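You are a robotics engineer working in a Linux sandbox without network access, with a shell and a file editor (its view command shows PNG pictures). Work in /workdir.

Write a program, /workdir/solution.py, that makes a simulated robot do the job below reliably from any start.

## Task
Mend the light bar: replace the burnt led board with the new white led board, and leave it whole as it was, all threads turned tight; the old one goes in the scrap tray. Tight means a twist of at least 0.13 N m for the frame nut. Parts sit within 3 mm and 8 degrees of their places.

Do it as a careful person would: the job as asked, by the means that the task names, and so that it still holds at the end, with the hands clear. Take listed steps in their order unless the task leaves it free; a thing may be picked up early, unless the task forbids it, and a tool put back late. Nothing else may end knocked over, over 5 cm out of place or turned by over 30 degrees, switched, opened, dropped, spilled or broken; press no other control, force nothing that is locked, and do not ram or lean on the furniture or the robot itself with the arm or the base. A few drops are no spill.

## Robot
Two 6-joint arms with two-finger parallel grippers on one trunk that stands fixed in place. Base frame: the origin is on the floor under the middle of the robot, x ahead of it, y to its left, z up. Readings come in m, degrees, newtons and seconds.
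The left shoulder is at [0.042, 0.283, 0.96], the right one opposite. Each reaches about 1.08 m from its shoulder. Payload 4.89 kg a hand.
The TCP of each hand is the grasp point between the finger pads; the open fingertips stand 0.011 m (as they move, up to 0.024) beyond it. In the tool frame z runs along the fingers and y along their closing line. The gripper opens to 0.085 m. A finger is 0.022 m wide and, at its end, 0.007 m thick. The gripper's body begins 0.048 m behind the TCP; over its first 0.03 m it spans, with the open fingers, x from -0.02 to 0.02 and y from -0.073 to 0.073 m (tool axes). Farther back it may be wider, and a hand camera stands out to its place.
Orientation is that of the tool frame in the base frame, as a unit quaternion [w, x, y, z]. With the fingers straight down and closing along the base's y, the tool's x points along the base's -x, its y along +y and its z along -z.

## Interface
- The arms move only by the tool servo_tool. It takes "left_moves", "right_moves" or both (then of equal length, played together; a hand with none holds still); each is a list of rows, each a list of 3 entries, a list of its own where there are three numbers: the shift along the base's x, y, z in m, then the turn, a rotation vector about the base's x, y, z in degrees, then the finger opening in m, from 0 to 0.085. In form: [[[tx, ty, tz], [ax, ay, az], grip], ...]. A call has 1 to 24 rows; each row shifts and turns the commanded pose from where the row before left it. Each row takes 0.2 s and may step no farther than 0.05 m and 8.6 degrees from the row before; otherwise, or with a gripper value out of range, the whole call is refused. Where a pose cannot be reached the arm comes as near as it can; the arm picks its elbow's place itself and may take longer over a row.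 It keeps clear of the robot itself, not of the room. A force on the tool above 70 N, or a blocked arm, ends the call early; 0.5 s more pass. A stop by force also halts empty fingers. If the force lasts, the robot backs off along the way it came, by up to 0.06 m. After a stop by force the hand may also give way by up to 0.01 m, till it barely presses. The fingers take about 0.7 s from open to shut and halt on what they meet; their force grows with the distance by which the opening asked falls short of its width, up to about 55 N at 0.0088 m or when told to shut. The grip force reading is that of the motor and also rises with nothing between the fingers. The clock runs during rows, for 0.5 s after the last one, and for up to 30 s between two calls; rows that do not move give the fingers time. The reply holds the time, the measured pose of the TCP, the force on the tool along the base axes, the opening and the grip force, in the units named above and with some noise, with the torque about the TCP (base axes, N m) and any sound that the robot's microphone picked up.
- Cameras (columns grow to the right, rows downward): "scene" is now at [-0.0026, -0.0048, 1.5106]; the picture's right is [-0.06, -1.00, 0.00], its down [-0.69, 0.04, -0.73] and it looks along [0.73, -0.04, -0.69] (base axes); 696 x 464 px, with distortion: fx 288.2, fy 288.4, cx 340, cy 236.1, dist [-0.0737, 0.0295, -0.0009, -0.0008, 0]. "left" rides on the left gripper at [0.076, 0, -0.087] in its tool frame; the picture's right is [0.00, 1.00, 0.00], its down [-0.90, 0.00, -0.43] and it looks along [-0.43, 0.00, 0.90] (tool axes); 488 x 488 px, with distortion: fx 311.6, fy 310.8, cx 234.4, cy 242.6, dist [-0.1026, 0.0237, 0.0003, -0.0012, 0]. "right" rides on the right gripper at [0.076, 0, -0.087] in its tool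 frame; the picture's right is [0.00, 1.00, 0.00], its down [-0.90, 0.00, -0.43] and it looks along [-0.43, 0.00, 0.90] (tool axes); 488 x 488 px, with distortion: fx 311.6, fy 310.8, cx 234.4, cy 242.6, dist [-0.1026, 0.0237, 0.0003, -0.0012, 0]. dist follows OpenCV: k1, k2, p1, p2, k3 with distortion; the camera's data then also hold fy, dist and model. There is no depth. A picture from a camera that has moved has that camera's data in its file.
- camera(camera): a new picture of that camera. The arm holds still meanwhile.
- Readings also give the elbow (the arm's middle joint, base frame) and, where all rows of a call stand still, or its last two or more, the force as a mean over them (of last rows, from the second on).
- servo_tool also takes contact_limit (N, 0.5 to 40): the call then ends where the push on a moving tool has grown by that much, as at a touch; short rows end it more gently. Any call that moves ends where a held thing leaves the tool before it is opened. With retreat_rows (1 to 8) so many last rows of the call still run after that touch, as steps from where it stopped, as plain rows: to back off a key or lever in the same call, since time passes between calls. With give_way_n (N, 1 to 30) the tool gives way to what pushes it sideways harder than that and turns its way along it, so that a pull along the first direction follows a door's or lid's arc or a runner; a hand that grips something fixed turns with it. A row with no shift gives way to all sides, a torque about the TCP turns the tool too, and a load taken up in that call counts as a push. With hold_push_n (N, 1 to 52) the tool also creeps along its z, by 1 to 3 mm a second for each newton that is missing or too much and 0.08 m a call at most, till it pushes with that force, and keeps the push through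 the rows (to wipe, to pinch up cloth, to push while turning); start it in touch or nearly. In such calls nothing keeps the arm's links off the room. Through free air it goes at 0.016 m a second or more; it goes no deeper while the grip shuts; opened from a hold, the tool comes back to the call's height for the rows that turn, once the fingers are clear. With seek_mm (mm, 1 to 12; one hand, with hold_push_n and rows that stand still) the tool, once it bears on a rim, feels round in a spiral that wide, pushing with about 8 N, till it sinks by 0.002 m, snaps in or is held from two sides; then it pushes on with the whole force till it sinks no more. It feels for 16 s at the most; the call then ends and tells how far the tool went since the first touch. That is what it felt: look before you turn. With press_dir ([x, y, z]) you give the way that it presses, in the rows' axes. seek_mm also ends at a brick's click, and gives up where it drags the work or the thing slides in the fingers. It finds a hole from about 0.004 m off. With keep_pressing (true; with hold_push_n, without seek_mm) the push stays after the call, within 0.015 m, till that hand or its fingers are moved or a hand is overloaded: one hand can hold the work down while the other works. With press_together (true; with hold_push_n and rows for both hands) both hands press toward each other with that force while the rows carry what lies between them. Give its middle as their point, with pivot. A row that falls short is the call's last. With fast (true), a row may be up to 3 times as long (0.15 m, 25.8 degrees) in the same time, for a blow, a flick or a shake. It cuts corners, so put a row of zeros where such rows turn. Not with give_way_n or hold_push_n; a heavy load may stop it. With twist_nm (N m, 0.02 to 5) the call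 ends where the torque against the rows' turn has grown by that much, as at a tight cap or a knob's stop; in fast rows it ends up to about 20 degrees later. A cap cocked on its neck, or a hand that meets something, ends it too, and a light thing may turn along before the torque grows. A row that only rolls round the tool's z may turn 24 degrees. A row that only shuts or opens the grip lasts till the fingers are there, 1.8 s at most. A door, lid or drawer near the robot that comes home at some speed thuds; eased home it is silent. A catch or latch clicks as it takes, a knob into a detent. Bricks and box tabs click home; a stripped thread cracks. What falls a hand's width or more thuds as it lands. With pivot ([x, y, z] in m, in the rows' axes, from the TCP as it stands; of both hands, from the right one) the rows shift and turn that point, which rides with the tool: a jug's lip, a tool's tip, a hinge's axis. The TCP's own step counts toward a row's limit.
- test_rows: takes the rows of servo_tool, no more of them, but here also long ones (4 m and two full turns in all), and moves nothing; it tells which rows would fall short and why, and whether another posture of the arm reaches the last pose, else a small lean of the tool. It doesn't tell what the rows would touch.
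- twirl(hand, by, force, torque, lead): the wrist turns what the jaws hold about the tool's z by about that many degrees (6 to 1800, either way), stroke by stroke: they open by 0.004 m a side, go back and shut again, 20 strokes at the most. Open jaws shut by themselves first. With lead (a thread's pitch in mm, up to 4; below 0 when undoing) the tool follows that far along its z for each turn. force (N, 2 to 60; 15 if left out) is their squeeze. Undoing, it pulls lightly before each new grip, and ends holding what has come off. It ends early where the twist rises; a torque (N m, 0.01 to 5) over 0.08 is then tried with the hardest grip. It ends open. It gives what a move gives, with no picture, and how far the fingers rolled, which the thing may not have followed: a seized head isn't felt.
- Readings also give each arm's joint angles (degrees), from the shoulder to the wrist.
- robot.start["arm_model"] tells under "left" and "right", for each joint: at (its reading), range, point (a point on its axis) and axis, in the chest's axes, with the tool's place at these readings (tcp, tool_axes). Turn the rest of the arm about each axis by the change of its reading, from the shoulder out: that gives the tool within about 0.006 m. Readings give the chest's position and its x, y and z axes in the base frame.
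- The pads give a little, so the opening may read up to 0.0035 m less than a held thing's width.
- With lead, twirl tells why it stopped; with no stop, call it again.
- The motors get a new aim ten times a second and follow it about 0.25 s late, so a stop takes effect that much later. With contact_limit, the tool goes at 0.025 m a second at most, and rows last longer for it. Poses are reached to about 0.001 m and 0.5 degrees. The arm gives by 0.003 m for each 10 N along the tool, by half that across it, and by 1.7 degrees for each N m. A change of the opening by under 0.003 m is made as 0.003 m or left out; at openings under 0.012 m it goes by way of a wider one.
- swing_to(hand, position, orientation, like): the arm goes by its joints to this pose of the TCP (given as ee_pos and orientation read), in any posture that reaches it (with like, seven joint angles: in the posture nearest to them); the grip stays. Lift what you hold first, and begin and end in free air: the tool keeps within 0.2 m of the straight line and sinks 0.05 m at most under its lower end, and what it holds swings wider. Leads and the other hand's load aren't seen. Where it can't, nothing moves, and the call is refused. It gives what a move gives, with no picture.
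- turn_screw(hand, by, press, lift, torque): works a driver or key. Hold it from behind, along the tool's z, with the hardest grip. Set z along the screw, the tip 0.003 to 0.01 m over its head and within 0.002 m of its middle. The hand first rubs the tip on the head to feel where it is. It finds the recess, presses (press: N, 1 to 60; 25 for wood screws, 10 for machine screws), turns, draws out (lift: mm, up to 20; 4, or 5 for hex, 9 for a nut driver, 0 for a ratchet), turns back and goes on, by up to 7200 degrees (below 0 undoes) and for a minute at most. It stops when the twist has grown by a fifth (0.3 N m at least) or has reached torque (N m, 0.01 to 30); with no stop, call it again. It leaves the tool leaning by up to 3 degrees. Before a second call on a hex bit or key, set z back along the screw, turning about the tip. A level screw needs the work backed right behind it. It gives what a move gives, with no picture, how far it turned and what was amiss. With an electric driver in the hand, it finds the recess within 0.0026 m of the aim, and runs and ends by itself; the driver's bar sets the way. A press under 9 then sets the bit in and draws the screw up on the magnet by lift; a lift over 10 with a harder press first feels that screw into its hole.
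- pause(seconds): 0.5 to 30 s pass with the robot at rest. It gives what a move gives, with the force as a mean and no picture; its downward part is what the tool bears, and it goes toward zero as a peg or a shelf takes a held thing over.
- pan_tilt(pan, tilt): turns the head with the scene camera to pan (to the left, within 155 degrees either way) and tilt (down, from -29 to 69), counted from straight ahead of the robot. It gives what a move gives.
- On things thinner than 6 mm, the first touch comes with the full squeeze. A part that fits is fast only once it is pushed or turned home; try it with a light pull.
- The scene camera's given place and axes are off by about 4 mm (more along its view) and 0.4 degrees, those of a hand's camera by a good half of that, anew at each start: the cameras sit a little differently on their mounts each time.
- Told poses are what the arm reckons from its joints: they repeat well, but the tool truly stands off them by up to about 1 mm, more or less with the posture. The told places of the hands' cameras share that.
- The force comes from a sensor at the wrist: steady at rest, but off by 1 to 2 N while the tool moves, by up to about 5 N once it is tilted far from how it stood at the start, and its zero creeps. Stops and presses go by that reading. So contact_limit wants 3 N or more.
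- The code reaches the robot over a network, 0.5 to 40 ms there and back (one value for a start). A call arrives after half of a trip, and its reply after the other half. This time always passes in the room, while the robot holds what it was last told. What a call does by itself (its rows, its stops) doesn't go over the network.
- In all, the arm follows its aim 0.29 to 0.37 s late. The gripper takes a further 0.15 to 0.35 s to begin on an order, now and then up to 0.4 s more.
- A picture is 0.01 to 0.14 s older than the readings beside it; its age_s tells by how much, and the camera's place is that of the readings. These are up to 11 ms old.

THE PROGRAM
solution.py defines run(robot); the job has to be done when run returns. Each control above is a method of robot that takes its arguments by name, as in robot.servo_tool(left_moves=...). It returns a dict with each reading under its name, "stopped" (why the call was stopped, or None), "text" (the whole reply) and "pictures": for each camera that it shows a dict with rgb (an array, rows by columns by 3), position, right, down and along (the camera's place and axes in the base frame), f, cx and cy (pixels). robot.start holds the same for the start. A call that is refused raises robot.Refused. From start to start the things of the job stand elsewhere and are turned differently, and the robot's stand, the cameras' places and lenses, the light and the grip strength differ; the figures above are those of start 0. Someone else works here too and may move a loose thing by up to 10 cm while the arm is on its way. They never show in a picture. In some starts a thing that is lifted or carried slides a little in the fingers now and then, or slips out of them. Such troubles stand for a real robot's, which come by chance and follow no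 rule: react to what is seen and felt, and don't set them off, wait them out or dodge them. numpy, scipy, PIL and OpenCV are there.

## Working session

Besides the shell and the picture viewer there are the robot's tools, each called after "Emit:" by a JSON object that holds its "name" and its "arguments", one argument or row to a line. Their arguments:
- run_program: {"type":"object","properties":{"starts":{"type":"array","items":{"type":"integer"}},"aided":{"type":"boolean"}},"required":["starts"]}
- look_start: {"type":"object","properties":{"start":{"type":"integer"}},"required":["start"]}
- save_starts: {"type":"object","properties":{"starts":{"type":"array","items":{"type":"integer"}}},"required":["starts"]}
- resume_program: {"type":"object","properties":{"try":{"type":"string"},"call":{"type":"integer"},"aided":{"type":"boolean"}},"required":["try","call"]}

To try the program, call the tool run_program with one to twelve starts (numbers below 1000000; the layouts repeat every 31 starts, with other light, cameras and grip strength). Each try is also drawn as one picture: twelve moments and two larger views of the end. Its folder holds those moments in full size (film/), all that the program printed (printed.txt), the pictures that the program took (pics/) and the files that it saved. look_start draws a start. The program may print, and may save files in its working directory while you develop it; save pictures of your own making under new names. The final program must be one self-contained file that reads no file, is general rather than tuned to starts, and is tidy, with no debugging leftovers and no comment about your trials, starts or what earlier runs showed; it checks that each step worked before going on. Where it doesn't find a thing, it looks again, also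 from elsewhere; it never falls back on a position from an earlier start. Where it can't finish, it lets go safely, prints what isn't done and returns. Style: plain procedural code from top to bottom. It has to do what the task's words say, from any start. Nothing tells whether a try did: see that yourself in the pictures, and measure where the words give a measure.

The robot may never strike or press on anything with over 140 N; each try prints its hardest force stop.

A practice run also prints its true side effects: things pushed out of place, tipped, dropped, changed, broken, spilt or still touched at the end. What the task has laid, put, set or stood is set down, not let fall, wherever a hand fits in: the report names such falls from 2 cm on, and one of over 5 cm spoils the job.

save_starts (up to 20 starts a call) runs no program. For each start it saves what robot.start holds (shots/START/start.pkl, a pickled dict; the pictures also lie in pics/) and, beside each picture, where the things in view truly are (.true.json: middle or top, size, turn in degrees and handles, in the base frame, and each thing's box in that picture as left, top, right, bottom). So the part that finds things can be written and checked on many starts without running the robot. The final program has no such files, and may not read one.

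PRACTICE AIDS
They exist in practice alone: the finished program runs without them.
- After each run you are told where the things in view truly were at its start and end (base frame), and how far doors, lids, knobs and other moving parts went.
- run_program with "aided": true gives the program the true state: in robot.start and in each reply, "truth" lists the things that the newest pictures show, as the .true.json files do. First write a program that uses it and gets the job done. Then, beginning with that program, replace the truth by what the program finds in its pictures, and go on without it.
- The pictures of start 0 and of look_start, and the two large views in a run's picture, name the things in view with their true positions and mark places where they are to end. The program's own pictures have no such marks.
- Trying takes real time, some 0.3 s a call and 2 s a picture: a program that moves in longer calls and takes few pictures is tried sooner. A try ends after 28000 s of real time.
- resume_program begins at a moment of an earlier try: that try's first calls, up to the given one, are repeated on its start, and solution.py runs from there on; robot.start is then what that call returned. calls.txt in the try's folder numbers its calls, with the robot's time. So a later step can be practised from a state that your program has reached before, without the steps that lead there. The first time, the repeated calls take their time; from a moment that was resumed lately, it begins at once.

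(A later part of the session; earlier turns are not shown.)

Emit:
{"name": "run_program", "arguments": {
  "starts": [74,44,104,108,31,32,33,34,39,45,59,56],
  "aided": true
}}

```text
start 74: the program ran to its end; ended at 129 s after 56 calls; force stops 0; side effects: none; picture: runs/027_start74/film.png
truly, at the start (base frame, m): white led board middle [0.904, -0.063, 0.803], turned -111.0 degrees; opal diffuser middle [0.87, 0.09, 0.791], turned -90.0 degrees; clamp frame middle [0.87, 0.09, 0.788], turned -90.0 degrees; frame nut middle [0.87, 0.176, 0.803], turned -90.0 degrees; frame nut middle [0.87, 0.004, 0.803], turned -90.0 degrees; lightbar scrap top [0.872, -0.165, 0.764], turned -90.0 degrees; scrap tray middle [0.872, -0.165, 0.773], turned -90.0 degrees; light bar board middle [0.825, 0.09, 0.759], turned -90.0 degrees
truly, at the end (base frame, m): white led board middle [0.904, -0.063, 0.803], turned -111.0 degrees; opal diffuser middle [0.87, 0.09, 0.791], turned -90.0 degrees; clamp frame middle [0.87, 0.09, 0.788], turned -90.0 degrees; frame nut middle [0.87, 0.176, 0.803], turned -90.0 degrees; frame nut middle [0.87, 0.004, 0.803], turned -90.0 degrees; lightbar scrap top [0.872, -0.165, 0.764], turned -90.0 degrees
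truly, parts that move: right clamp knob turns from 0 (shut) to 120 (open) degrees: 0 at the start, 0 to 0 on the way, 0 at the end; touch panel turns from 21 (shut) to 50 (open) degrees: 20.7 at the start, 20.7 to 20.7 on the way, 20.7 at the end; left clamp knob turns from 0 (shut) to 120 (open) degrees: 0 at the start, 0 to 0 on the way, 0 at the end; near dimmer dial turns from -120 (shut) to 120 (open) degrees: 0 at the start, 0 to 0 on the way, 0 at the end; near light head turns from -20 (shut) to 30 (open) degrees: 0 at the start, 0 to 0 on the way, 0 at the end; right spring contact slides from 0 (shut) to 4 (open) mm: -0 at the start, -0 to -0 on the way, -0 at the end; left spring contact slides from 0 (shut) to 4 (open) mm: -0 at the start, -0 to -0 on the way, -0 at the end; near light switch turns from -12 (shut) to 12 (open) degrees: 12 at the start, 12 to 12 on the way, 12 at the end
Stopped because the white board was not found.
Not done: make ready white board, unscrew left nut, unscrew right nut, lay aside frame, lay aside diffuser, scrap burnt board, put on white board, put on diffuser, put on frame, screw on left nut, screw on right nut

start 44: the program ran to its end; ended at 1200 s after 477 calls; force stops 0; side effects: none; picture: runs/027_start44/film.png
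truly, at the start (base frame, m): white led board middle [0.826, -0.188, 0.772], turned 88.0 degrees; opal diffuser middle [0.92, 0.14, 0.791], turned -90.0 degrees; clamp frame middle [0.92, 0.14, 0.788], turned -90.0 degrees; frame nut middle [0.92, 0.226, 0.803], turned -90.0 degrees; frame nut middle [0.92, 0.054, 0.803], turned -90.0 degrees; lightbar scrap top [0.818, 0.015, 0.764], turned 84.0 degrees
truly, at the end (base frame, m): opal diffuser middle [0.92, 0.142, 0.791], turned -91.0 degrees; clamp frame middle [0.92, 0.142, 0.788], turned -91.0 degrees; frame nut middle [0.921, 0.227, 0.803], turned 117.0 degrees; frame nut middle [0.92, 0.055, 0.803], turned 126.0 degrees; burnt led board middle [0.818, 0.015, 0.771], turned -96.0 degrees; lightbar scrap top [0.818, 0.016, 0.764], turned 84.0 degrees
truly, parts that move: near light head turns from -20 (shut) to 30 (open) degrees: 0 at the start, 0 to 0 on the way, 0 at the end; near light switch turns from -12 (shut) to 12 (open) degrees: 12 at the start, 12 to 12 on the way, 12 at the end; near dimmer dial turns from -120 (shut) to 120 (open) degrees: 0 at the start, 0 to 0 on the way, 0 at the end; right clamp knob turns from 0 (shut) to 120 (open) degrees: 0 at the start, 0 to 0 on the way, 0 at the end; touch panel turns from 21 (shut) to 50 (open) degrees: 20.7 at the start, 20.7 to 20.7 on the way, 20.7 at the end
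The light bar is mended.

start 104: the program ran to its end; ended at 1170 s after 482 calls; force stops 0; side effects: none; picture: runs/027_start104/film.png
truly, at the start (base frame, m): white led board middle [0.747, -0.268, 0.768], turned 69.0 degrees; opal diffuser middle [0.87, 0.09, 0.791], turned -90.0 degrees; clamp frame middle [0.87, 0.09, 0.788], turned -90.0 degrees; frame nut middle [0.87, 0.176, 0.803], turned -90.0 degrees; frame nut middle [0.87, 0.004, 0.803], turned -90.0 degrees; lightbar scrap top [0.872, -0.165, 0.764], turned -90.0 degrees
truly, at the end (base frame, m): opal diffuser middle [0.871, 0.088, 0.791], turned -90.0 degrees; clamp frame middle [0.87, 0.088, 0.788], turned -90.0 degrees; frame nut middle [0.871, 0.175, 0.803], turned 109.0 degrees; frame nut middle [0.87, 0.003, 0.803], turned 115.0 degrees; burnt led board middle [0.872, -0.165, 0.771], turned -90.0 degrees; lightbar scrap top [0.872, -0.165, 0.764], turned -90.0 degrees
truly, parts that move: near dimmer dial turns from -120 (shut) to 120 (open) degrees: 0 at the start, 0 to 0 on the way, 0 at the end; near light head turns from -20 (shut) to 30 (open) degrees: 0 at the start, 0 to 0 on the way, 0 at the end; near light switch turns from -12 (shut) to 12 (open) degrees: 12 at the start, 12 to 12 on the way, 12 at the end; touch panel turns from 21 (shut) to 50 (open) degrees: 20.7 at the start, 20.7 to 20.7 on the way, 20.7 at the end; right clamp knob turns from 0 (shut) to 120 (open) degrees: 0 at the start, 0 to 0 on the way, 0 at the end
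The light bar is mended.

start 108: the program ran to its end; ended at 1254 s after 482 calls; force stops 0; side effects: none; picture: runs/027_start108/film.png
truly, at the start (base frame, m): white led board middle [0.767, -0.297, 0.771], turned -118.0 degrees; opal diffuser middle [0.87, 0.04, 0.791], turned -90.0 degrees; clamp frame middle [0.87, 0.04, 0.788], turned -90.0 degrees; frame nut middle [0.87, 0.126, 0.803], turned -90.0 degrees; frame nut middle [0.87, -0.046, 0.803], turned -90.0 degrees; lightbar scrap top [0.872, -0.215, 0.764], turned -90.0 degrees; light bar board middle [0.825, 0.04, 0.759], turned -90.0 degrees
truly, at the end (base frame, m): opal diffuser middle [0.871, 0.039, 0.791], turned -90.0 degrees; clamp frame middle [0.871, 0.039, 0.788], turned -90.0 degrees; frame nut middle [0.871, 0.125, 0.803], turned 113.0 degrees; frame nut middle [0.871, -0.047, 0.803], turned 118.0 degrees; burnt led board middle [0.872, -0.215, 0.771], turned -90.0 degrees; lightbar scrap top [0.872, -0.215, 0.764], turned -90.0 degrees
truly, parts that move: near dimmer dial turns from -120 (shut) to 120 (open) degrees: 0 at the start, 0 to 0 on the way, 0 at the end; near light head turns from -20 (shut) to 30 (open) degrees: 0 at the start, 0 to 0 on the way, 0 at the end; near light switch turns from -12 (shut) to 12 (open) degrees: 12 at the start, 12 to 12 on the way, 12 at the end; touch panel turns from 21 (shut) to 50 (open) degrees: 20.7 at the start, 20.7 to 20.7 on the way, 20.7 at the end; right clamp knob turns from 0 (shut) to 120 (open) degrees: 0 at the start, 0 to 0 on the way, 0 at the end
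The light bar is mended.

start 31: the program ran to its end; ended at 1411 s after 587 calls; force stops 0; side effects: none; picture: runs/027_start31/film.png
truly, at the start (base frame, m): white led board middle [0.717, -0.17, 0.775], turned -90.0 degrees; opal diffuser middle [0.82, 0.09, 0.791], turned -90.0 degrees; clamp frame middle [0.82, 0.09, 0.788], turned -90.0 degrees; frame nut middle [0.82, 0.176, 0.803], turned -90.0 degrees; frame nut middle [0.82, 0.004, 0.803], turned -90.0 degrees; lightbar scrap top [0.822, -0.165, 0.764], turned -90.0 degrees; scrap tray middle [0.822, -0.165, 0.773], turned -90.0 degrees; light bar board middle [0.775, 0.09, 0.759], turned -90.0 degrees
truly, at the end (base frame, m): opal diffuser middle [0.82, 0.089, 0.791], turned -91.0 degrees; clamp frame middle [0.82, 0.089, 0.788], turned -91.0 degrees; frame nut middle [0.821, 0.175, 0.803], turned 105.0 degrees; frame nut middle [0.819, 0.003, 0.803], turned -8.0 degrees; burnt led board middle [0.822, -0.165, 0.771], turned -90.0 degrees; lightbar scrap top [0.822, -0.165, 0.764], turned -90.0 degrees
truly, parts that move: near dimmer dial turns from -120 (shut) to 120 (open) degrees: 0 at the start, 0 to 0 on the way, 0 at the end; near light head turns from -20 (shut) to 30 (open) degrees: 0 at the start, 0 to 0 on the way, 0 at the end; near light switch turns from -12 (shut) to 12 (open) degrees: 12 at the start, 12 to 12 on the way, 12 at the end; touch panel turns from 21 (shut) to 50 (open) degrees: 20.7 at the start, 20.7 to 20.7 on the way, 20.7 at the end
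The light bar is mended.

start 32: the program ran to its end; ended at 1335 s after 588 calls; force stops 0; side effects: none; picture: runs/027_start32/film.png
truly, at the start (base frame, m): white led board middle [0.659, -0.134, 0.772], turned -71.0 degrees; opal diffuser middle [0.77, 0.04, 0.791], turned -90.0 degrees; clamp frame middle [0.77, 0.04, 0.788], turned -90.0 degrees; frame nut middle [0.77, 0.126, 0.803], turned -90.0 degrees; frame nut middle [0.77, -0.046, 0.803], turned -90.0 degrees; lightbar scrap top [0.772, -0.215, 0.764], turned -90.0 degrees; light bar board middle [0.725, 0.04, 0.759], turned -90.0 degrees; sticky notes middle [0.92, 0.31, 0.755], turned -97.0 degrees; light bar housing middle [0.77, 0.04, 0.779], turned -90.0 degrees; scrap tray middle [0.772, -0.215, 0.773], turned -90.0 degrees; mug middle [0.93, 0.45, 0.797], turned -30.0 degrees; rechargeable battery middle [0.875, 0.535, 0.775], turned -90.0 degrees; light bar leaflet middle [0.926, 0.04, 0.883], turned -90.0 degrees; rechargeable battery middle [0.875, 0.57, 0.775], turned -90.0 degrees
truly, at the end (base frame, m): opal diffuser middle [0.77, 0.038, 0.791], turned -91.0 degrees; clamp frame middle [0.769, 0.038, 0.788], turned -91.0 degrees; frame nut middle [0.771, 0.124, 0.803], turned 123.0 degrees; frame nut middle [0.769, -0.048, 0.803], turned 69.0 degrees; burnt led board middle [0.771, -0.216, 0.771], turned -90.0 degrees; lightbar scrap top [0.772, -0.215, 0.764], turned -90.0 degrees
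truly, parts that move: near dimmer dial turns from -120 (shut) to 120 (open) degrees: 0 at the start, 0 to 0 on the way, 0 at the end; near light head turns from -20 (shut) to 30 (open) degrees: 0 at the start, 0 to 0 on the way, 0 at the end; near light switch turns from -12 (shut) to 12 (open) degrees: 12 at the start, 12 to 12 on the way, 12 at the end; touch panel turns from 21 (shut) to 50 (open) degrees: 20.7 at the start, 20.7 to 20.7 on the way, 20.7 at the end
The light bar is mended.

start 33: the program ran to its end; ended at 1265 s after 500 calls; force stops 0; side effects: none; picture: runs/027_start33/film.png
truly, at the start (base frame, m): white led board middle [0.717, -0.22, 0.775], turned -90.0 degrees; opal diffuser middle [0.82, 0.04, 0.791], turned -90.0 degrees; clamp frame middle [0.82, 0.04, 0.788], turned -90.0 degrees; frame nut middle [0.82, 0.126, 0.803], turned -90.0 degrees; frame nut middle [0.82, -0.046, 0.803], turned -90.0 degrees; lightbar scrap top [0.822, -0.215, 0.764], turned -90.0 degrees; light bar board middle [0.775, 0.04, 0.759], turned -90.0 degrees; light bar housing middle [0.82, 0.04, 0.779], turned -90.0 degrees; scrap tray middle [0.822, -0.215, 0.773], turned -90.0 degrees; sticky notes middle [0.97, 0.31, 0.755], turned -97.0 degrees; mug middle [0.98, 0.45, 0.797], turned -30.0 degrees; light bar leaflet middle [0.976, 0.04, 0.883], turned -90.0 degrees; rechargeable battery middle [0.925, 0.535, 0.775], turned -90.0 degrees
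truly, at the end (base frame, m): opal diffuser middle [0.82, 0.037, 0.791], turned -90.0 degrees; clamp frame middle [0.82, 0.037, 0.788], turned -90.0 degrees; frame nut middle [0.821, 0.124, 0.803], turned 140.0 degrees; frame nut middle [0.82, -0.048, 0.803], turned 136.0 degrees; burnt led board middle [0.821, -0.216, 0.771], turned -91.0 degrees; lightbar scrap top [0.822, -0.215, 0.764], turned -90.0 degrees
truly, parts that move: near dimmer dial turns from -120 (shut) to 120 (open) degrees: 0 at the start, 0 to 0 on the way, 0 at the end; near light head turns from -20 (shut) to 30 (open) degrees: 0 at the start, 0 to 0 on the way, 0 at the end; near light switch turns from -12 (shut) to 12 (open) degrees: 12 at the start, 12 to 12 on the way, 12 at the end; touch panel turns from 21 (shut) to 50 (open) degrees: 20.7 at the start, 20.7 to 20.7 on the way, 20.7 at the end
The light bar is mended.

start 34: the program ran to its end; ended at 1201 s after 476 calls; force stops 0; side effects: none; picture: runs/027_start34/film.png
truly, at the start (base frame, m): white led board middle [0.782, 0.039, 0.767], turned 90.0 degrees; opal diffuser middle [0.92, 0.19, 0.791], turned -90.0 degrees; clamp frame middle [0.92, 0.19, 0.788], turned -90.0 degrees; frame nut middle [0.92, 0.276, 0.803], turned -90.0 degrees; frame nut middle [0.92, 0.104, 0.803], turned -90.0 degrees; lightbar scrap top [0.922, -0.065, 0.764], turned -90.0 degrees; light bar board middle [0.875, 0.19, 0.759], turned -90.0 degrees
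truly, at the end (base frame, m): opal diffuser middle [0.92, 0.19, 0.791], turned -90.0 degrees; clamp frame middle [0.92, 0.191, 0.788], turned -91.0 degrees; frame nut middle [0.921, 0.276, 0.803], turned 124.0 degrees; frame nut middle [0.92, 0.104, 0.803], turned 109.0 degrees; burnt led board middle [0.922, -0.066, 0.771], turned -90.0 degrees; lightbar scrap top [0.922, -0.065, 0.764], turned -90.0 degrees
truly, parts that move: near dimmer dial turns from -120 (shut) to 120 (open) degrees: 0 at the start, 0 to 0 on the way, 0 at the end; near light head turns from -20 (shut) to 30 (open) degrees: 0 at the start, 0 to 0 on the way, 0 at the end; near light switch turns from -12 (shut) to 12 (open) degrees: 12 at the start, 12 to 12 on the way, 12 at the end
The light bar is mended.

start 39: the program ran to its end; ended at 1325 s after 558 calls; force stops 0; side effects: none; picture: runs/027_start39/film.png
truly, at the start (base frame, m): white led board middle [0.794, -0.21, 0.772], turned 90.0 degrees; opal diffuser middle [0.87, -0.01, 0.791], turned -90.0 degrees; clamp frame middle [0.87, -0.01, 0.788], turned -90.0 degrees; frame nut middle [0.87, 0.076, 0.803], turned -90.0 degrees; frame nut middle [0.87, -0.096, 0.803], turned -90.0 degrees; lightbar scrap top [0.872, -0.265, 0.764], turned -90.0 degrees; light bar board middle [0.825, -0.01, 0.759], turned -90.0 degrees; light bar housing middle [0.87, -0.01, 0.779], turned -90.0 degrees
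truly, at the end (base frame, m): opal diffuser middle [0.871, -0.013, 0.791], turned -90.0 degrees; clamp frame middle [0.87, -0.012, 0.788], turned -90.0 degrees; frame nut middle [0.871, 0.074, 0.803], turned 120.0 degrees; frame nut middle [0.871, -0.098, 0.803], turned 112.0 degrees; burnt led board middle [0.872, -0.266, 0.771], turned -90.0 degrees; lightbar scrap top [0.872, -0.265, 0.764], turned -90.0 degrees
truly, parts that move: near dimmer dial turns from -120 (shut) to 120 (open) degrees: 0 at the start, 0 to 0 on the way, 0 at the end; near light head turns from -20 (shut) to 30 (open) degrees: 0 at the start, 0 to 0 on the way, 0 at the end; near light switch turns from -12 (shut) to 12 (open) degrees: 12 at the start, 12 to 12 on the way, 12 at the end; touch panel turns from 21 (shut) to 50 (open) degrees: 20.7 at the start, 20.7 to 20.7 on the way, 20.7 at the end
The light bar is mended.

start 45: the program ran to its end; ended at 858 s after 374 calls; force stops 0; side effects: none; picture: runs/027_start45/film.png
truly, at the start (base frame, m): white led board middle [0.682, -0.119, 0.769], turned 82.0 degrees; opal diffuser middle [0.82, 0.09, 0.791], turned -90.0 degrees; clamp frame middle [0.82, 0.09, 0.788], turned -90.0 degrees; frame nut middle [0.82, 0.176, 0.803], turned -90.0 degrees; frame nut middle [0.82, 0.004, 0.803], turned -90.0 degrees; lightbar scrap top [0.822, -0.165, 0.764], turned -90.0 degrees; scrap tray middle [0.822, -0.165, 0.773], turned -90.0 degrees; light bar board middle [0.775, 0.09, 0.759], turned -90.0 degrees; light bar housing middle [0.82, 0.09, 0.779], turned -90.0 degrees; sticky notes middle [0.97, 0.36, 0.755], turned -97.0 degrees; mug middle [0.98, 0.5, 0.797], turned -30.0 degrees; stylus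 middle [0.966, -0.3, 0.753], turned -78.0 degrees; light bar leaflet middle [0.976, 0.09, 0.883], turned -90.0 degrees; rechargeable battery middle [0.925, 0.585, 0.775], turned -90.0 degrees
truly, at the end (base frame, m): opal diffuser middle [0.82, 0.09, 0.791], turned -90.0 degrees; clamp frame middle [0.787, 0.172, 0.787], turned -91.0 degrees; frame nut middle [0.741, 0.176, 0.77], turned -55.0 degrees; frame nut middle [0.743, 0.003, 0.77], turned -49.0 degrees; burnt led board middle [0.822, -0.165, 0.771], turned -90.0 degrees; lightbar scrap top [0.822, -0.165, 0.764], turned -90.0 degrees
truly, parts that move: near dimmer dial turns from -120 (shut) to 120 (open) degrees: 0 at the start, 0 to 0 on the way, 0 at the end; near light head turns from -20 (shut) to 30 (open) degrees: 0 at the start, 0 to 0 on the way, 0 at the end; near light switch turns from -12 (shut) to 12 (open) degrees: 12 at the start, 12 to 12 on the way, 12 at the end; touch panel turns from 21 (shut) to 50 (open) degrees: 20.7 at the start, 20.7 to 20.7 on the way, 20.7 at the end
Stopped because the fingers could not be brought round the frame.
Not done: put on frame, screw on left nut, screw on right nut

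start 59: the program ran to its end; ended at 1247 s after 522 calls; force stops 0; side effects: none; picture: runs/027_start59/film.png
truly, at the start (base frame, m): white led board middle [0.707, -0.174, 0.773], turned -73.0 degrees; opal diffuser middle [0.82, 0.14, 0.791], turned -90.0 degrees; clamp frame middle [0.82, 0.14, 0.788], turned -90.0 degrees; frame nut middle [0.82, 0.226, 0.803], turned -90.0 degrees; frame nut middle [0.82, 0.054, 0.803], turned -90.0 degrees; lightbar scrap top [0.822, -0.115, 0.764], turned -90.0 degrees; scrap tray middle [0.822, -0.115, 0.773], turned -90.0 degrees; stylus middle [0.966, -0.25, 0.753], turned -78.0 degrees; light bar board middle [0.775, 0.14, 0.759], turned -90.0 degrees; light bar housing middle [0.82, 0.14, 0.779], turned -90.0 degrees
truly, at the end (base frame, m): opal diffuser middle [0.821, 0.137, 0.791], turned -90.0 degrees; clamp frame middle [0.821, 0.137, 0.788], turned -91.0 degrees; frame nut middle [0.822, 0.223, 0.803], turned 109.0 degrees; frame nut middle [0.821, 0.051, 0.803], turned 116.0 degrees; burnt led board middle [0.822, -0.116, 0.771], turned -90.0 degrees; lightbar scrap top [0.822, -0.116, 0.764], turned -90.0 degrees
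truly, parts that move: near dimmer dial turns from -120 (shut) to 120 (open) degrees: 0 at the start, 0 to 0 on the way, 0 at the end; near light head turns from -20 (shut) to 30 (open) degrees: 0 at the start, 0 to 0 on the way, 0 at the end; near light switch turns from -12 (shut) to 12 (open) degrees: 12 at the start, 12 to 12 on the way, 12 at the end; right clamp knob turns from 0 (shut) to 120 (open) degrees: 0 at the start, 0 to 0 on the way, 0 at the end
The light bar is mended.

start 56: the program ran to its end; ended at 1235 s after 474 calls; force stops 0; side effects: none; picture: runs/027_start56/film.png
truly, at the start (base frame, m): white led board middle [0.796, 0.009, 0.771], turned 77.0 degrees; opal diffuser middle [0.92, 0.19, 0.791], turned -90.0 degrees; clamp frame middle [0.92, 0.19, 0.788], turned -90.0 degrees; frame nut middle [0.92, 0.276, 0.803], turned -90.0 degrees; frame nut middle [0.92, 0.104, 0.803], turned -90.0 degrees; lightbar scrap top [0.922, -0.065, 0.764], turned -90.0 degrees; light bar board middle [0.875, 0.19, 0.759], turned -90.0 degrees
truly, at the end (base frame, m): opal diffuser middle [0.92, 0.189, 0.791], turned -90.0 degrees; clamp frame middle [0.92, 0.189, 0.788], turned -90.0 degrees; frame nut middle [0.92, 0.275, 0.803], turned 124.0 degrees; frame nut middle [0.92, 0.103, 0.803], turned 109.0 degrees; burnt led board middle [0.921, -0.066, 0.771], turned -90.0 degrees; lightbar scrap top [0.922, -0.065, 0.764], turned -90.0 degrees
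truly, parts that move: near light head turns from -20 (shut) to 30 (open) degrees: 0 at the start, 0 to 0 on the way, 0 at the end; near light switch turns from -12 (shut) to 12 (open) degrees: 12 at the start, 12 to 12 on the way, 12 at the end; near dimmer dial turns from -120 (shut) to 120 (open) degrees: 0 at the start, 0 to 0 on the way, 0 at the end
The light bar is mended.
```

```bash
cd /workdir; grep -v '      \. ' runs/027_start74/log.txt | awk '$3!="sight" || $6>0.3' | cut -c1-170 | tail -20; grep '      \. ' runs/027_start74/log.txt | tail -12 | cut -c1-100; echo; awk '/===== put_on frame/{f=1} f' runs/027_start45/log.txt | grep -v 'e \[' | cut -c1-200 | head -70
```

```text
#6 10.0 bar 0.81 [0.8689 0.0932 0.7593 h89.9 t0.0]
#10 18.5 calibrate right 0.95 [-2.06 -3.43 -0.93 -0.00 0.00 0.00] [0.92 0.93 0.99]
#14 26.2 calibrate left 0.95 [1.01 3.08 -1.13 -0.00 0.00 0.00] [0.94 0.94 0.97]
#17 30.1 measure bar 0.88 0.96 [0.8705 0.0903 0.7583 h89.9 t0.0] err [0.47 0.25 -1.71] dyaw -0.1 tilt 0
#17 30.1 ===== make_ready white board
#17 30.1 search white board
#39 84.5 sight white board 0.36 0.33 1.00 [0.8722 0.0885 0.7912 h88.4 t7.4] err [-31.03 151.85 -5.38] dyaw 19.4 tilt 56
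#50 114.7 sight white board 0.33 0.33 1.00 [0.8689 0.0909 0.7868 h90.1 t0.0] err [-35.09 153.91 -9.69] dyaw 21.1 tilt 56
#33 73.3       . r 10  [839.60 -289.30 978.20] e [0.10 0.50 -0.10] op 85.10 F [0.60 -0.50 0.60] Tz 0
#36 80.0       . r 13  [499.60 -449.90 1050.10] e [-0.40 0.10 0.10] op 85.10 F [0.80 0.70 0.40] Tz 0
#37 83.5       . l 14  [840.80 209.80 978.50] e [-0.00 -0.40 0.20] op 85.10 F [0.10 -0.20 0.00] Tz 0
#40 89.5       . l 10  [841.20 470.00 978.50] e [-0.20 -0.20 0.20] op 85.10 F [-0.10 0.00 -0.20] Tz 
#43 95.7       . l 12  [499.70 449.60 1049.80] e [-0.30 -0.40 -0.20] op 85.10 F [0.20 -0.10 0.60] Tz
#44 100.3       . r 20  [856.30 -79.50 927.10] e [-0.10 0.40 0.50] op 85.10 F [0.40 0.40 0.70] Tz 0.
#47 109.0       . r 20  [499.80 -450.00 1049.90] e [-0.20 0.00 -0.10] op 85.10 F [0.60 0.60 0.30] Tz
#48 113.7       . l 20  [856.70 90.30 926.40] e [-0.10 0.20 -0.20] op 85.10 F [0.00 -0.10 -0.30] Tz 
#51 119.7       . l 8  [880.60 260.70 928.50] e [-0.30 0.60 0.20] op 85.10 F [-0.40 -0.10 0.10] Tz 0
#54 123.8       . l 1  [880.70 260.40 928.60] e [-0.20 0.30 0.30] op 85.10 F [-0.40 -0.40 0.10] Tz 0
#55 124.7       . r 1  [500.20 -449.60 1049.90] e [0.20 0.40 -0.10] op 85.10 F [0.50 0.70 0.50] Tz 0
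#56 129.4       . l 20  [500.10 449.80 1049.70] e [0.10 -0.20 -0.30] op 85.10 F [0.20 -0.30 0.00] Tz

#300 718.1 ===== put_on frame
#300 718.1 grasp frame left 0.00 93.89 57.04
#303 721.2 measure bar 0.93 0.92 [0.8199 0.0896 0.7596 h90.5 t0.0] err [-0.09 0.59 -0.43] dyaw 0.5 tilt 0
#306 725.2 sight frame 0.79 0.89 1.00 [0.7237 0.3298 0.7595 h90.2 t0.0] err [-0.31 -0.17 -0.47] dyaw 0.2 tilt 0
#312 735.1 sight frame 0.99 0.91 0.97 [0.7236 0.3295 0.8116 h90.2 t1.2] err [-0.40 -0.58 0.60] dyaw 0.2 tilt 1
#312 735.1    slid [0.25 -0.02 -2.46 -0.04 -1.00 0.23]
#315 737.3 sight frame 0.99 0.87 0.97 [0.7237 0.3294 0.8151 h90.3 t1.6] err [-0.32 -0.69 -0.86] dyaw 0.3 tilt 1
#315 737.3    slid [-0.08 -0.08 -0.46 -0.01 -0.39 0.11]
#316 744.9       . l 14 {'contact_limit': 6} [789.40 178.40 839.40] e  op 49.30 F [0.50 1.00 -0.10] Tz -0.02 el 70.60 STOP stopped in row 9 (left hand): the held thing left the tool; the commanded pos
#316 744.9 LOST frame
#320 749.1 sight frame 0.10 0.50 1.00 [0.7887 0.1667 0.7582 h95.6 t0.0] err [1.72 -5.27 -23.79] dyaw 6.6 tilt 59
#320 749.1 search frame
#320 749.1 sight frame 0.58 0.83 0.73 [0.6284 0.1515 0.7584 h90.2 t0.0] err [-158.56 -20.47 -23.60] dyaw 1.2 tilt 59
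#320 749.1 measure bar 0.17 0.66 [0.8217 0.0893 0.7588 h90.4 t0.0] err [1.71 0.27 -1.16] dyaw 0.4 tilt 0
#320 749.1 measure bar 0.19 0.65 [0.8217 0.0860 0.7589 h90.5 t0.0] err [1.75 -3.00 -1.08] dyaw 0.5 tilt 0
#320 749.1 grasp frame left 0.00 102.37 57.05
#323 753.5 measure bar 0.64 0.86 [0.8198 0.0897 0.7597 h90.5 t0.0] err [-0.17 0.67 -0.30] dyaw 0.5 tilt 0
#326 757.3 sight frame 0.00 0.59 1.00 [0.6289 0.1515 0.7583 h89.8 t0.0] err [-158.08 -20.47 -23.69] dyaw 0.8 tilt 59
#326 757.3 search frame
#326 757.3 sight frame 0.40 0.80 0.99 [0.6168 0.0818 0.7585 h90.2 t0.0] err [-170.19 -90.23 -23.54] dyaw 1.2 tilt 59
#326 757.3 sight frame 0.39 0.79 0.94 [0.6169 0.0614 0.7584 h90.2 t0.0] err [-170.10 -110.59 -23.62] dyaw 1.2 tilt 59
#326 757.3 sight frame 0.36 0.79 1.00 [0.6166 0.1015 0.7596 h90.2 t0.0] err [-170.40 -70.47 -22.42] dyaw 1.2 tilt 59
#326 757.3 sight frame 0.38 0.78 0.89 [0.6170 0.0415 0.7581 h90.2 t0.0] err [-169.99 -130.48 -23.90] dyaw 1.2 tilt 59
#326 757.3 sight frame 0.45 0.72 0.87 [0.6162 0.2017 0.7592 h90.3 t0.0] err [-170.82 29.68 -22.76] dyaw 1.3 tilt 59
#329 763.3 sight frame 0.82 0.82 1.00 [0.7958 0.1710 0.7644 h89.6 t0.0] err [8.78 -1.01 -17.62] dyaw 0.6 tilt 59
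#329 763.3 grasp frame left 0.00 71.14 57.05
#332 769.8 sight frame 0.21 0.48 1.00 [0.7995 0.1760 0.7643 h91.0 t0.0] err [12.48 4.02 -17.72] dyaw 2.0 tilt 59
#332 769.8 search frame
#332 769.8 sight frame 0.44 0.55 0.92 [0.7798 0.0715 0.7613 h89.5 t0.0] err [-7.18 -100.51 -20.75] dyaw 0.5 tilt 59
#332 769.8 sight frame 0.23 0.49 1.00 [0.7987 0.1767 0.7595 h90.9 t0.0] err [11.70 4.67 -22.55] dyaw 1.9 tilt 59
#332 769.8 sight frame 0.37 0.41 0.85 [0.7970 0.2243 0.7581 h89.5 t0.0] err [10.02 52.35 -23.87] dyaw 0.5 tilt 59
#332 769.8 sight frame 0.38 0.49 0.99 [0.7805 0.1767 0.7598 h89.8 t0.0] err [-6.46 4.70 -22.25] dyaw 0.8 tilt 59
#332 769.8 sight frame 0.17 0.55 1.00 [0.7986 0.1532 0.7589 h91.4 t0.0] err [11.57 -18.84 -23.07] dyaw 2.4 tilt 59
#332 769.8 sight frame 0.16 0.53 0.91 [0.8094 0.1216 0.7907 h94.6 t0.0] err [22.39 -50.37 8.71] dyaw 5.6 tilt 59
#332 769.8 sight frame 0.41 0.51 0.92 [0.7779 0.1330 0.7882 h89.6 t0.0] err [-9.06 -38.97 6.16] dyaw 0.6 tilt 59
#332 769.8 sight frame 0.19 0.52 0.79 [0.8107 0.1018 0.7919 h94.7 t0.0] err [23.72 -70.24 9.91] dyaw 5.7 tilt 59
#332 769.8 sight frame 0.14 0.46 0.96 [0.8077 0.1433 0.7910 h94.6 t0.0] err [20.66 -28.73 9.03] dyaw 5.6 tilt 59
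#332 769.8 sight frame 0.43 0.48 0.95 [0.7780 0.1503 0.7889 h89.6 t0.0] err [-9.00 -21.74 6.88] dyaw 0.6 tilt 59
#335 776.2 sight frame 0.83 0.78 1.00 [0.7958 0.1710 0.7644 h89.6 t0.0] err [8.75 -0.98 -17.60] dyaw 0.6 tilt 59
#335 776.2 grasp frame left 0.00 71.15 57.05
#338 782.7 sight frame 0.40 0.52 1.00 [0.7975 0.1762 0.7626 h89.6 t0.0] err [10.54 4.20 -19.42] dyaw 0.6 tilt 59
#338 782.7 search frame
#338 782.7 sight frame 0.39 0.46 0.85 [0.7970 0.2246 0.7580 h89.5 t0.0] err [10.05 52.65 -24.03] dyaw 0.5 tilt 59
#338 782.7 sight frame 0.41 0.53 1.00 [0.7973 0.1763 0.7615 h89.6 t0.0] err [10.35 4.34 -20.50] dyaw 0.6 tilt 59
#338 782.7 sight frame 0.43 0.59 0.92 [0.7800 0.0715 0.7612 h89.5 t0.0] err [-7.03 -100.50 -20.76] dyaw 0.5 tilt 59
#338 782.7 sight frame 0.33 0.57 1.00 [0.7971 0.1537 0.7610 h89.7 t0.0] err [10.11 -18.34 -20.97] dyaw 0.7 tilt 59
#338 782.7 sight frame 0.36 0.54 0.99 [0.7808 0.1767 0.7592 h89.8 t0.0] err [-6.23 4.69 -22.78] dyaw 0.8 tilt 59
#338 782.7 sight frame 0.15 0.56 0.90 [0.8094 0.1208 0.7911 h94.6 t0.0] err [22.41 -51.18 9.08] dyaw 5.6 tilt 59
#338 782.7 sight frame 0.39 0.53 0.92 [0.7780 0.1317 0.7885 h89.6 t0.0] err [-9.01 -40.33 6.46] dyaw 0.6 tilt 59
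#338 782.7 sight frame 0.21 0.56 0.80 [0.8108 0.1013 0.7910 h95.0 t0.0] err [23.75 -70.74 8.98] dyaw 6.0 tilt 59
#338 782.7 sight frame 0.13 0.49 0.96 [0.8069 0.1436 0.7893 h95.3 t0.0] err [19.93 -28.40 7.31] dyaw 6.3 tilt 59
#338 782.7 sight frame 0.40 0.51 0.95 [0.7781 0.1503 0.7889 h89.6 t0.0] err [-8.91 -21.70 6.89] dyaw 0.6 tilt 59
#341 788.7 sight frame 0.84 0.85 1.00 [0.7960 0.1716 0.7642 h89.6 t0.0] err [8.97 -0.42 -17.76] dyaw 0.6 tilt 59
#341 788.7 grasp frame left 0.00 71.15 57.05
#344 795.0 sight frame 0.41 0.51 1.00 [0.7975 0.1765 0.7625 h89.6 t0.0] err [10.46 4.53 -19.46] dyaw 0.6 tilt 59
#344 795.0 search frame
#344 795.0 sight frame 0.40 0.51 1.00 [0.7971 0.1768 0.7604 h89.6 t0.0] err [10.06 4.81 -21.65] dyaw 0.6 tilt 59
#344 795.0 sight frame 0.39 0.44 0.85 [0.7970 0.2253 0.7583 h89.5 t0.0] err [10.02 53.30 -23.70] dyaw 0.5 tilt 59
#344 795.0 sight frame 0.43 0.58 0.92 [0.7797 0.0716 0.7611 h89.5 t0.0] err [-7.29 -100.40 -20.88] dyaw 0.5 tilt 59
#344 795.0 sight frame 0.38 0.52 0.99 [0.7805 0.1770 0.7591 h89.8 t0.0] err [-6.53 5.01 -22.86] dyaw 0.8 tilt 59
#344 795.0 sight frame 0.34 0.55 1.00 [0.7970 0.1537 0.7606 h89.7 t0.0] err [9.95 -18.25 -21.45] dyaw 0.7 tilt 59
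#344 795.0 sight frame 0.14 0.54 0.91 [0.8091 0.1255 0.7904 h94.8 t0.0] err [22.07 -46.47 8.38] dyaw 5.8 tilt 59
#344 795.0 sight frame 0.41 0.53 0.92 [0.7779 0.1323 0.7883 h89.6 t0.0] err [-9.09 -39.71 6.31] dyaw 0.6 tilt 59
#344 795.0 sight frame 0.19 0.56 0.82 [0.8106 0.1035 0.7900 h95.3 t0.0] err [23.65 -68.51 7.97] dyaw 6.3 tilt 59
#344 795.0 sight frame 0.14 0.48 0.95 [0.8073 0.1449 0.7907 h94.8 t0.0] err [20.34 -27.14 8.70] dyaw 5.8 tilt 59
#344 795.0 sight frame 0.42 0.51 0.95 [0.7780 0.1504 0.7889 h89.6 t0.0] err [-9.01 -21.59 6.86] dyaw 0.6 tilt 59
#347 801.0 sight frame 0.81 0.81 1.00 [0.7956 0.1712 0.7646 h89.5 t0.0] err [8.59 -0.83 -17.35] dyaw 0.5 tilt 59
#347 801.0 grasp frame left 0.00 71.19 57.05
#350 807.4 sight frame 0.37 0.49 1.00 [0.7979 0.1763 0.7646 h89.7 t0.0] err [10.88 4.35 -17.38] dyaw 0.7 tilt 59
#350 807.4 search frame
```

```bash
cd /workdir && python3 ev.py 027 xxx 14 2>&1 | cut -c1-150 | awk '/^--/{skip=($2~/start(45|74)$/)} !skip' | grep -v 'measure bar'
```

```text
-- runs/027_start31
  [lay_aside diffuser] #225 592.6 slid [0.74 0.06 -4.83 -0.01 -3.89 -0.21]
  [put_on diffuser] #296 727.3 slid [1.17 -0.31 -3.85 -0.02 -3.84 0.42]
  [screw_on right nut] #408 1007.8 search right nut
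  [screw_on right nut] #408 1007.8 NOTE stand up right nut 90.38 False
  [screw_on right nut] #430 1054.8 NOTE stand up right nut 88.88 False
  [screw_on right nut] #459 1098.9 STOP stopped in row 1 (left hand): the held thing left the tool; the commanded pose is now the measured one
  [screw_on right nut] #463 1102.9 search right nut
  [screw_on right nut] #463 1102.9 NOTE stand up right nut 90.45 False
  [screw_on right nut] #485 1137.1 NOTE stand up right nut 89.16 False
  [screw_on right nut] #497 1155.0 sight right nut 1.00 0.98 0.90 [0.8201 0.3285 0.8038 h35.7 t0.5] err [0.11 -0.54 -2.66] dyaw -4.3 tilt 0
  [screw_on right nut] #514 1187.1 NOTE carry stopped
   ... 11
-- runs/027_start32
  [make_ready white board] #21 38.4 sight white board 0.92 0.91 1.00 [0.6594 -0.1349 0.7619 h-69.7 t0.0] err [0.41 -0.89 -3.56] dyaw 1.3 tilt 4
  [screw_on right nut] #421 972.4 strokes 1 0
  [screw_on right nut] #425 976.4 search right nut
  [screw_on right nut] #425 976.4 NOTE stand up right nut 180.00 True
  [screw_on right nut] #447 1022.3 NOTE stand up right nut 179.82 False
  [screw_on right nut] #466 1048.6 NOTE stand up right nut 90.57 False
  [screw_on right nut] #481 1071.3 lowered 2.75 [0.20 0.46 -2.75 0.08 0.10 0.27]
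  [screw_on right nut] #485 1075.3 NOTE stand up right nut 91.38 False
  [screw_on right nut] #496 1094.1 NOTE carry stopped
   ... 11
-- runs/027_start33
  [unscrew left nut] #91 258.6 pull 2.00
  [unscrew left nut] #117 313.8 sight left nut 0.97 0.98 0.94 [0.8202 0.1255 0.8047 h23.5 t0.5] err [1.31 0.56 -2.84] dyaw 13.5 tilt 1
  [unscrew right nut] #201 548.6 slid [0.23 -0.03 1.82 0.01 1.14 -0.00]
-- runs/027_start34
-- runs/027_start39
  [lay_aside diffuser] #223 577.5 slid [0.03 0.31 -1.94 0.06 0.16 0.30]
  [put_on frame] #320 762.7 lowered 14.69 [-1.83 0.17 -14.58 0.23 0.14 -0.07]
  [put_on frame] #328 770.9 lowered 18.51 [-3.44 -0.71 -18.20 -0.15 0.11 0.07]
  [put_on frame] #336 778.7 lowered 18.95 [-2.98 0.32 -18.72 -0.08 0.20 0.14]
  [put_on frame] #340 781.9 sight frame 0.81 0.91 0.99 [0.8708 -0.0114 0.8133 h89.8 t0.3] err [-0.21 2.53 -0.69] dyaw -0.2 tilt 1
  [put_on frame] #344 786.6 lowered 19.13 [-3.52 -0.43 -18.81 0.05 -0.18 0.06]
  [put_on frame] #352 794.6 lowered 18.34 [-3.61 0.64 -17.99 0.03 0.24 0.18]
  [put_on frame] #356 797.8 sight frame 0.83 0.88 1.00 [0.8705 -0.0111 0.8140 h89.9 t0.2] err [0.48 2.89 -0.01] dyaw -0.1 tilt 1
  [put_on frame] #360 802.5 lowered 19.11 [-2.88 0.36 -18.89 0.11 -0.03 0.10]
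   ... 13
-- runs/027_start44
  [lay_aside frame] #203 533.4 slid [-0.05 -0.03 -3.57 0.00 -1.61 -0.08]
-- runs/027_start56
  [scrap burnt board] #246 639.6 slid [-0.12 -1.63 -0.82 1.38 0.34 0.15]
-- runs/027_start59
  [scrap burnt board] #244 610.5 STOP stopped in row 9 (left hand): the held thing left the tool; the commanded pose is now the measured one
  [scrap burnt board] #244 610.5 LOST burnt board
  [put_on frame] #330 765.9 lowered 6.52 [0.38 -0.25 -6.51 0.13 -0.10 0.13]
  [put_on frame] #338 774.6 lowered 14.65 [0.34 -0.06 -14.65 0.09 0.38 0.14]
  [put_on frame] #346 782.8 lowered 14.61 [0.22 0.08 -14.60 -0.36 -0.38 -0.31]
  [put_on frame] #354 790.7 lowered 18.64 [-0.76 -0.01 -18.65 -0.08 0.53 0.18]
   ... 12
-- runs/027_start104
  [scrap burnt board] #255 612.6 sight burnt board 0.97 0.91 1.00 [0.8745 -0.1648 0.7637 h90.0 t2.9] err [2.86 0.19 -0.82] dyaw -0.0 tilt 0
-- runs/027_start108
  [put_on diffuser] #295 739.7 slid [0.64 0.05 -3.85 -0.02 -2.95 0.13]
```

```bash
cd /workdir && for s in 39 59; do echo "== $s"; awk '/===== put_on frame/{f=1} /===== screw_on/{f=0} f' runs/027_start$s/log.txt | grep -v 'e \[' | sed 's/STOP stopped in row/STOP/; s/: the force on the tool.*//; s/{.contact_limit.: [0-9.]*}//' | cut -c1-160 | head -52; done
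```

```text
== 39
#301 728.7 ===== put_on frame
#301 728.7 grasp frame left 10.00 81.90 31.40
#304 732.0 measure bar 0.78 0.93 [0.8702 -0.0114 0.7587 h90.0 t0.0] err [-0.82 -1.43 -1.26] dyaw -0.0 tilt 0
#307 736.1 sight frame 0.73 0.91 1.00 [0.7741 0.2280 0.7595 h90.1 t0.0] err [-0.94 -0.02 -0.48] dyaw 0.1 tilt 0
#313 745.5 sight frame 0.99 0.92 1.00 [0.7733 0.2278 0.8129 h90.1 t0.2] err [-0.66 -0.18 -1.09] dyaw 0.1 tilt 0
#313 745.5    slid [-0.09 0.22 -0.63 0.07 0.55 -0.16]
#316 757.7 sight frame 0.81 0.94 1.00 [0.8697 -0.0109 0.8135 h89.9 t0.3] err [-0.29 1.09 -0.52] dyaw -0.1 tilt 1
#316 757.7    slid [0.80 -0.28 0.38 0.06 0.14 -0.08]
#319 761.6       . l 12  [870.10 2.90 820.90] e  op 56.10 F [0.00 1.40 0.40] Tz -0.01 el 29.80 STOP 5 (left hand)
#320 762.7       . l 9  [870.20 2.90 820.60] e  op 56.10 F [-0.40 1.30 1.40] Tz -0.01 el 29.80 STOP 3 (left hand)
#320 762.7 lowered 14.69 [-1.83 0.17 -14.58 0.23 0.14 -0.07]
#324 766.1 sight frame 0.82 0.93 1.00 [0.8699 -0.0113 0.8133 h89.9 t0.2] err [-0.09 1.66 -0.65] dyaw -0.1 tilt 1
#324 766.1    slid [0.65 -0.02 -0.03 0.10 0.19 -0.03]
#327 769.7       . l 12  [869.40 1.00 824.90] e  op 56.10 F [-0.20 0.30 1.60] Tz -0.02 el 30.30 STOP 4 (left hand)
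#328 770.9       . l 12  [869.20 1.10 824.40] e  op 56.10 F [-0.10 -0.40 0.90] Tz -0.02 el 30.50 STOP 3 (left hand)
#328 770.9 lowered 18.51 [-3.44 -0.71 -18.20 -0.15 0.11 0.07]
#332 774.1 sight frame 0.82 0.92 1.00 [0.8694 -0.0114 0.8137 h89.9 t0.6] err [0.39 1.59 -0.34] dyaw -0.1 tilt 1
#332 774.1    slid [0.28 -0.08 0.11 0.07 -0.58 -0.00]
#335 777.5       . l 12  [869.30 1.70 824.90] e  op 56.10 F [-0.10 -0.50 1.00] Tz -0.01 el 31.00 STOP 3 (left hand)
#336 778.7       . l 12  [869.20 1.80 824.60] e  op 56.10 F [-0.30 0.30 1.10] Tz -0.03 el 31.10 STOP 3 (left hand)
#336 778.7 lowered 18.95 [-2.98 0.32 -18.72 -0.08 0.20 0.14]
#340 781.9 sight frame 0.81 0.91 0.99 [0.8708 -0.0114 0.8133 h89.8 t0.3] err [-0.21 2.53 -0.69] dyaw -0.2 tilt 1
#340 781.9    slid [0.62 0.09 0.24 0.05 -0.18 -0.02]
#343 785.5       . l 12  [870.60 0.60 824.70] e  op 56.10 F [-0.20 -0.60 0.90] Tz -0.02 el 30.40 STOP 3 (left hand)
#344 786.6       . l 12  [870.40 0.70 824.60] e  op 56.10 F [-1.00 -0.10 1.50] Tz -0.01 el 30.50 STOP 3 (left hand)
#344 786.6 lowered 19.13 [-3.52 -0.43 -18.81 0.05 -0.18 0.06]
#348 789.8 sight frame 0.81 0.90 1.00 [0.8704 -0.0109 0.8129 h89.9 t0.1] err [-0.56 2.10 -0.09] dyaw -0.1 tilt 1
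#348 789.8    slid [-0.26 0.00 -0.01 -0.03 -0.10 -0.03]
#351 793.4       . l 12  [870.70 1.70 824.40] e  op 56.10 F [-0.10 -0.70 1.30] Tz -0.02 el 30.80 STOP 4 (left hand)
#352 794.6       . l 11  [870.50 1.70 823.90] e  op 56.10 F [0.10 -0.20 0.40] Tz -0.03 el 30.70 STOP 3 (left hand)
#352 794.6 lowered 18.34 [-3.61 0.64 -17.99 0.03 0.24 0.18]
#356 797.8 sight frame 0.83 0.88 1.00 [0.8705 -0.0111 0.8140 h89.9 t0.2] err [0.48 2.89 -0.01] dyaw -0.1 tilt 1
#356 797.8    slid [0.98 0.01 0.03 0.01 -0.14 -0.01]
#359 801.4       . l 12  [870.30 -0.30 824.70] e  op 56.10 F [-1.20 -0.40 1.40] Tz 0.01 el 30.60 STOP 4 (left hand)
#360 802.5       . l 12  [870.20 -0.20 824.50] e  op 56.10 F [-0.80 0.00 2.00] Tz 0.01 el 30.70 STOP 3 (left hand)
#360 802.5 lowered 19.11 [-2.88 0.36 -18.89 0.11 -0.03 0.10]
#367 810.7 sight frame 0.74 0.85 0.99 [0.7764 0.2269 0.8131 h90.4 t0.2] err [0.40 1.85 -0.93] dyaw -0.6 tilt 1
#367 810.7    slid [-1.42 0.02 -0.42 0.03 -0.29 0.02]
#370 816.5       . l 8  [775.60 241.50 783.10] e  op 56.10 F [-0.20 -0.30 1.30] Tz 0.01 el 82.10 STOP 8 (left hand)
#370 816.5 lowered 0.45 [-0.39 0.43 -0.38 0.17 -0.47 -0.50]
#374 820.7 sight frame 0.74 0.90 1.00 [0.7753 0.2263 0.7594 h90.5 t0.0] err [-0.68 -0.65 -0.63] dyaw -0.5 tilt 0
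#374 820.7 grasp frame left 10.00 81.68 31.35
#377 824.7 measure bar 0.73 0.91 [0.8698 -0.0114 0.7591 h89.9 t0.0] err [-0.18 -1.35 -0.88] dyaw -0.1 tilt 0
#380 828.7 sight frame 0.73 0.89 1.00 [0.7756 0.2264 0.7598 h90.5 t0.0] err [-0.41 -0.59 -0.23] dyaw -0.5 tilt 0
#386 838.7 sight frame 0.98 0.88 0.99 [0.7756 0.2265 0.8129 h90.6 t0.3] err [-0.37 -0.46 -1.07] dyaw -0.4 tilt 0
#386 838.7    slid [0.23 0.15 -0.82 0.07 0.56 0.29]
#389 850.9 sight frame 0.85 0.94 0.99 [0.8696 -0.0111 0.8135 h89.4 t0.3] err [-0.45 -0.10 -0.52] dyaw -0.6 tilt 1
#389 850.9    slid [0.35 -0.24 0.29 0.07 0.18 -0.11]
#392 855.0       . l 12  [870.20 2.80 819.90] e  op 56.10 F [-0.20 -0.10 -0.40] Tz -0.05 el 30.20 STOP 6 (left hand)
#393 857.8       . l 9  [870.40 2.90 806.50] e  op 56.10 F [-0.40 -0.10 0.00] Tz -0.04 el 31.20 STOP 9 (left hand)
#393 857.8 lowered -0.08 [0.29 0.54 0.04 -0.22 0.00 -0.07]
#397 862.1 sight frame 0.80 0.93 1.00 [0.8695 -0.0111 0.7827 h89.8 t0.0] err [-0.53 -0.09 -0.31] dyaw -0.2 tilt 0
== 59
#311 730.6 ===== put_on frame
#311 730.6 grasp frame left 0.00 94.15 61.82
#314 733.8 measure bar 0.83 0.95 [0.8202 0.1366 0.7585 h89.8 t0.0] err [0.18 -2.39 -1.52] dyaw -0.2 tilt 0
#317 737.8 sight frame 0.85 0.90 1.00 [0.7259 0.3792 0.7594 h89.7 t0.0] err [-1.10 -1.78 -0.60] dyaw -0.3 tilt 0
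#323 747.8 sight frame 1.00 0.91 0.95 [0.7257 0.3794 0.8129 h89.6 t0.7] err [-0.30 -1.54 -1.14] dyaw -0.4 tilt 0
#323 747.8    slid [0.71 0.15 -0.58 0.01 0.38 0.28]
#326 760.2 sight frame 0.93 0.92 0.95 [0.8198 0.1363 0.8132 h89.6 t0.3] err [-0.20 -0.70 -0.83] dyaw -0.4 tilt 1
#326 760.2    slid [0.08 0.03 -0.08 0.03 -0.20 0.02]
#329 764.1       . l 12  [820.30 147.90 819.00] e  op 56.00 F [-0.60 0.30 -0.40] Tz 0.00 el 61.50 STOP 6 (left hand)
#330 765.9       . l 9  [820.10 148.20 810.80] e  op 56.00 F [-0.30 0.80 -0.40] Tz 0.01 el 61.30 STOP 7 (left hand)
#330 765.9 lowered 6.52 [0.38 -0.25 -6.51 0.13 -0.10 0.13]
#334 769.6 sight frame 0.93 0.95 0.95 [0.8197 0.1354 0.8136 h89.6 t0.3] err [-0.26 -1.56 -0.45] dyaw -0.4 tilt 1
#334 769.6    slid [-0.02 0.02 0.15 0.05 0.09 -0.01]
#337 773.5       . l 12  [820.20 147.80 819.40] e  op 56.00 F [-0.70 0.20 -0.60] Tz 0.02 el 60.80 STOP 5 (left hand)
#338 774.6       . l 10  [820.30 148.10 818.90] e  op 56.00 F [-0.70 2.20 -1.50] Tz 0.02 el 60.70 STOP 3 (left hand)
#338 774.6 lowered 14.65 [0.34 -0.06 -14.65 0.09 0.38 0.14]
#342 777.9 sight frame 0.95 0.92 0.95 [0.8191 0.1357 0.8128 h89.6 t0.3] err [0.17 -1.26 -1.18] dyaw -0.4 tilt 1
#342 777.9    slid [0.00 -0.00 -0.09 0.04 0.27 -0.03]
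#345 781.1       . l 12  [819.40 147.00 823.70] e  op 56.00 F [-0.40 -0.40 1.20] Tz 0.01 el 60.80 STOP 2 (left hand)
#346 782.8       . l 12  [819.40 147.80 818.90] e  op 56.00 F [-0.60 3.30 1.30] Tz 0.00 el 61.60 STOP 5 (left hand)
#346 782.8 lowered 14.61 [0.22 0.08 -14.60 -0.36 -0.38 -0.31]
#350 786.0 sight frame 0.93 0.92 0.95 [0.8211 0.1354 0.8123 h89.6 t0.5] err [0.13 -1.60 -0.66] dyaw -0.4 tilt 1
#350 786.0    slid [-0.01 0.02 0.23 0.03 -0.03 -0.00]
#353 789.5       . l 12  [821.30 146.60 823.20] e  op 56.00 F [-0.70 0.60 1.50] Tz 0.03 el 60.20 STOP 3 (left hand)
#354 790.7       . l 11  [821.30 146.80 822.90] e  op 56.00 F [-0.10 0.70 0.50] Tz 0.00 el 60.40 STOP 3 (left hand)
#354 790.7 lowered 18.64 [-0.76 -0.01 -18.65 -0.08 0.53 0.18]
#358 793.8 sight frame 0.92 0.93 0.95 [0.8201 0.1369 0.8126 h89.6 t0.4] err [-0.87 -1.09 -0.41] dyaw -0.4 tilt 1
#358 793.8    slid [-0.01 -0.00 -0.15 0.02 -0.42 -0.02]
#361 799.1       . l 12  [820.40 149.10 805.00] e  op 56.00 F [0.30 0.50 0.80] Tz 0.02 el 61.80 STOP 12 (left hand)
#361 799.1 lowered 0.78 [0.20 0.09 -0.78 0.19 -0.27 0.04]
#365 803.2 sight frame 0.94 0.89 1.00 [0.8199 0.1377 0.7827 h89.7 t0.0] err [-1.11 -1.29 -0.31] dyaw -0.3 tilt 0
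#365 803.2 measure bar 0.93 0.96 [0.8199 0.1376 0.7594 h89.7 t0.1] err [-0.12 -1.33 -0.55] dyaw -0.3 tilt 0
```

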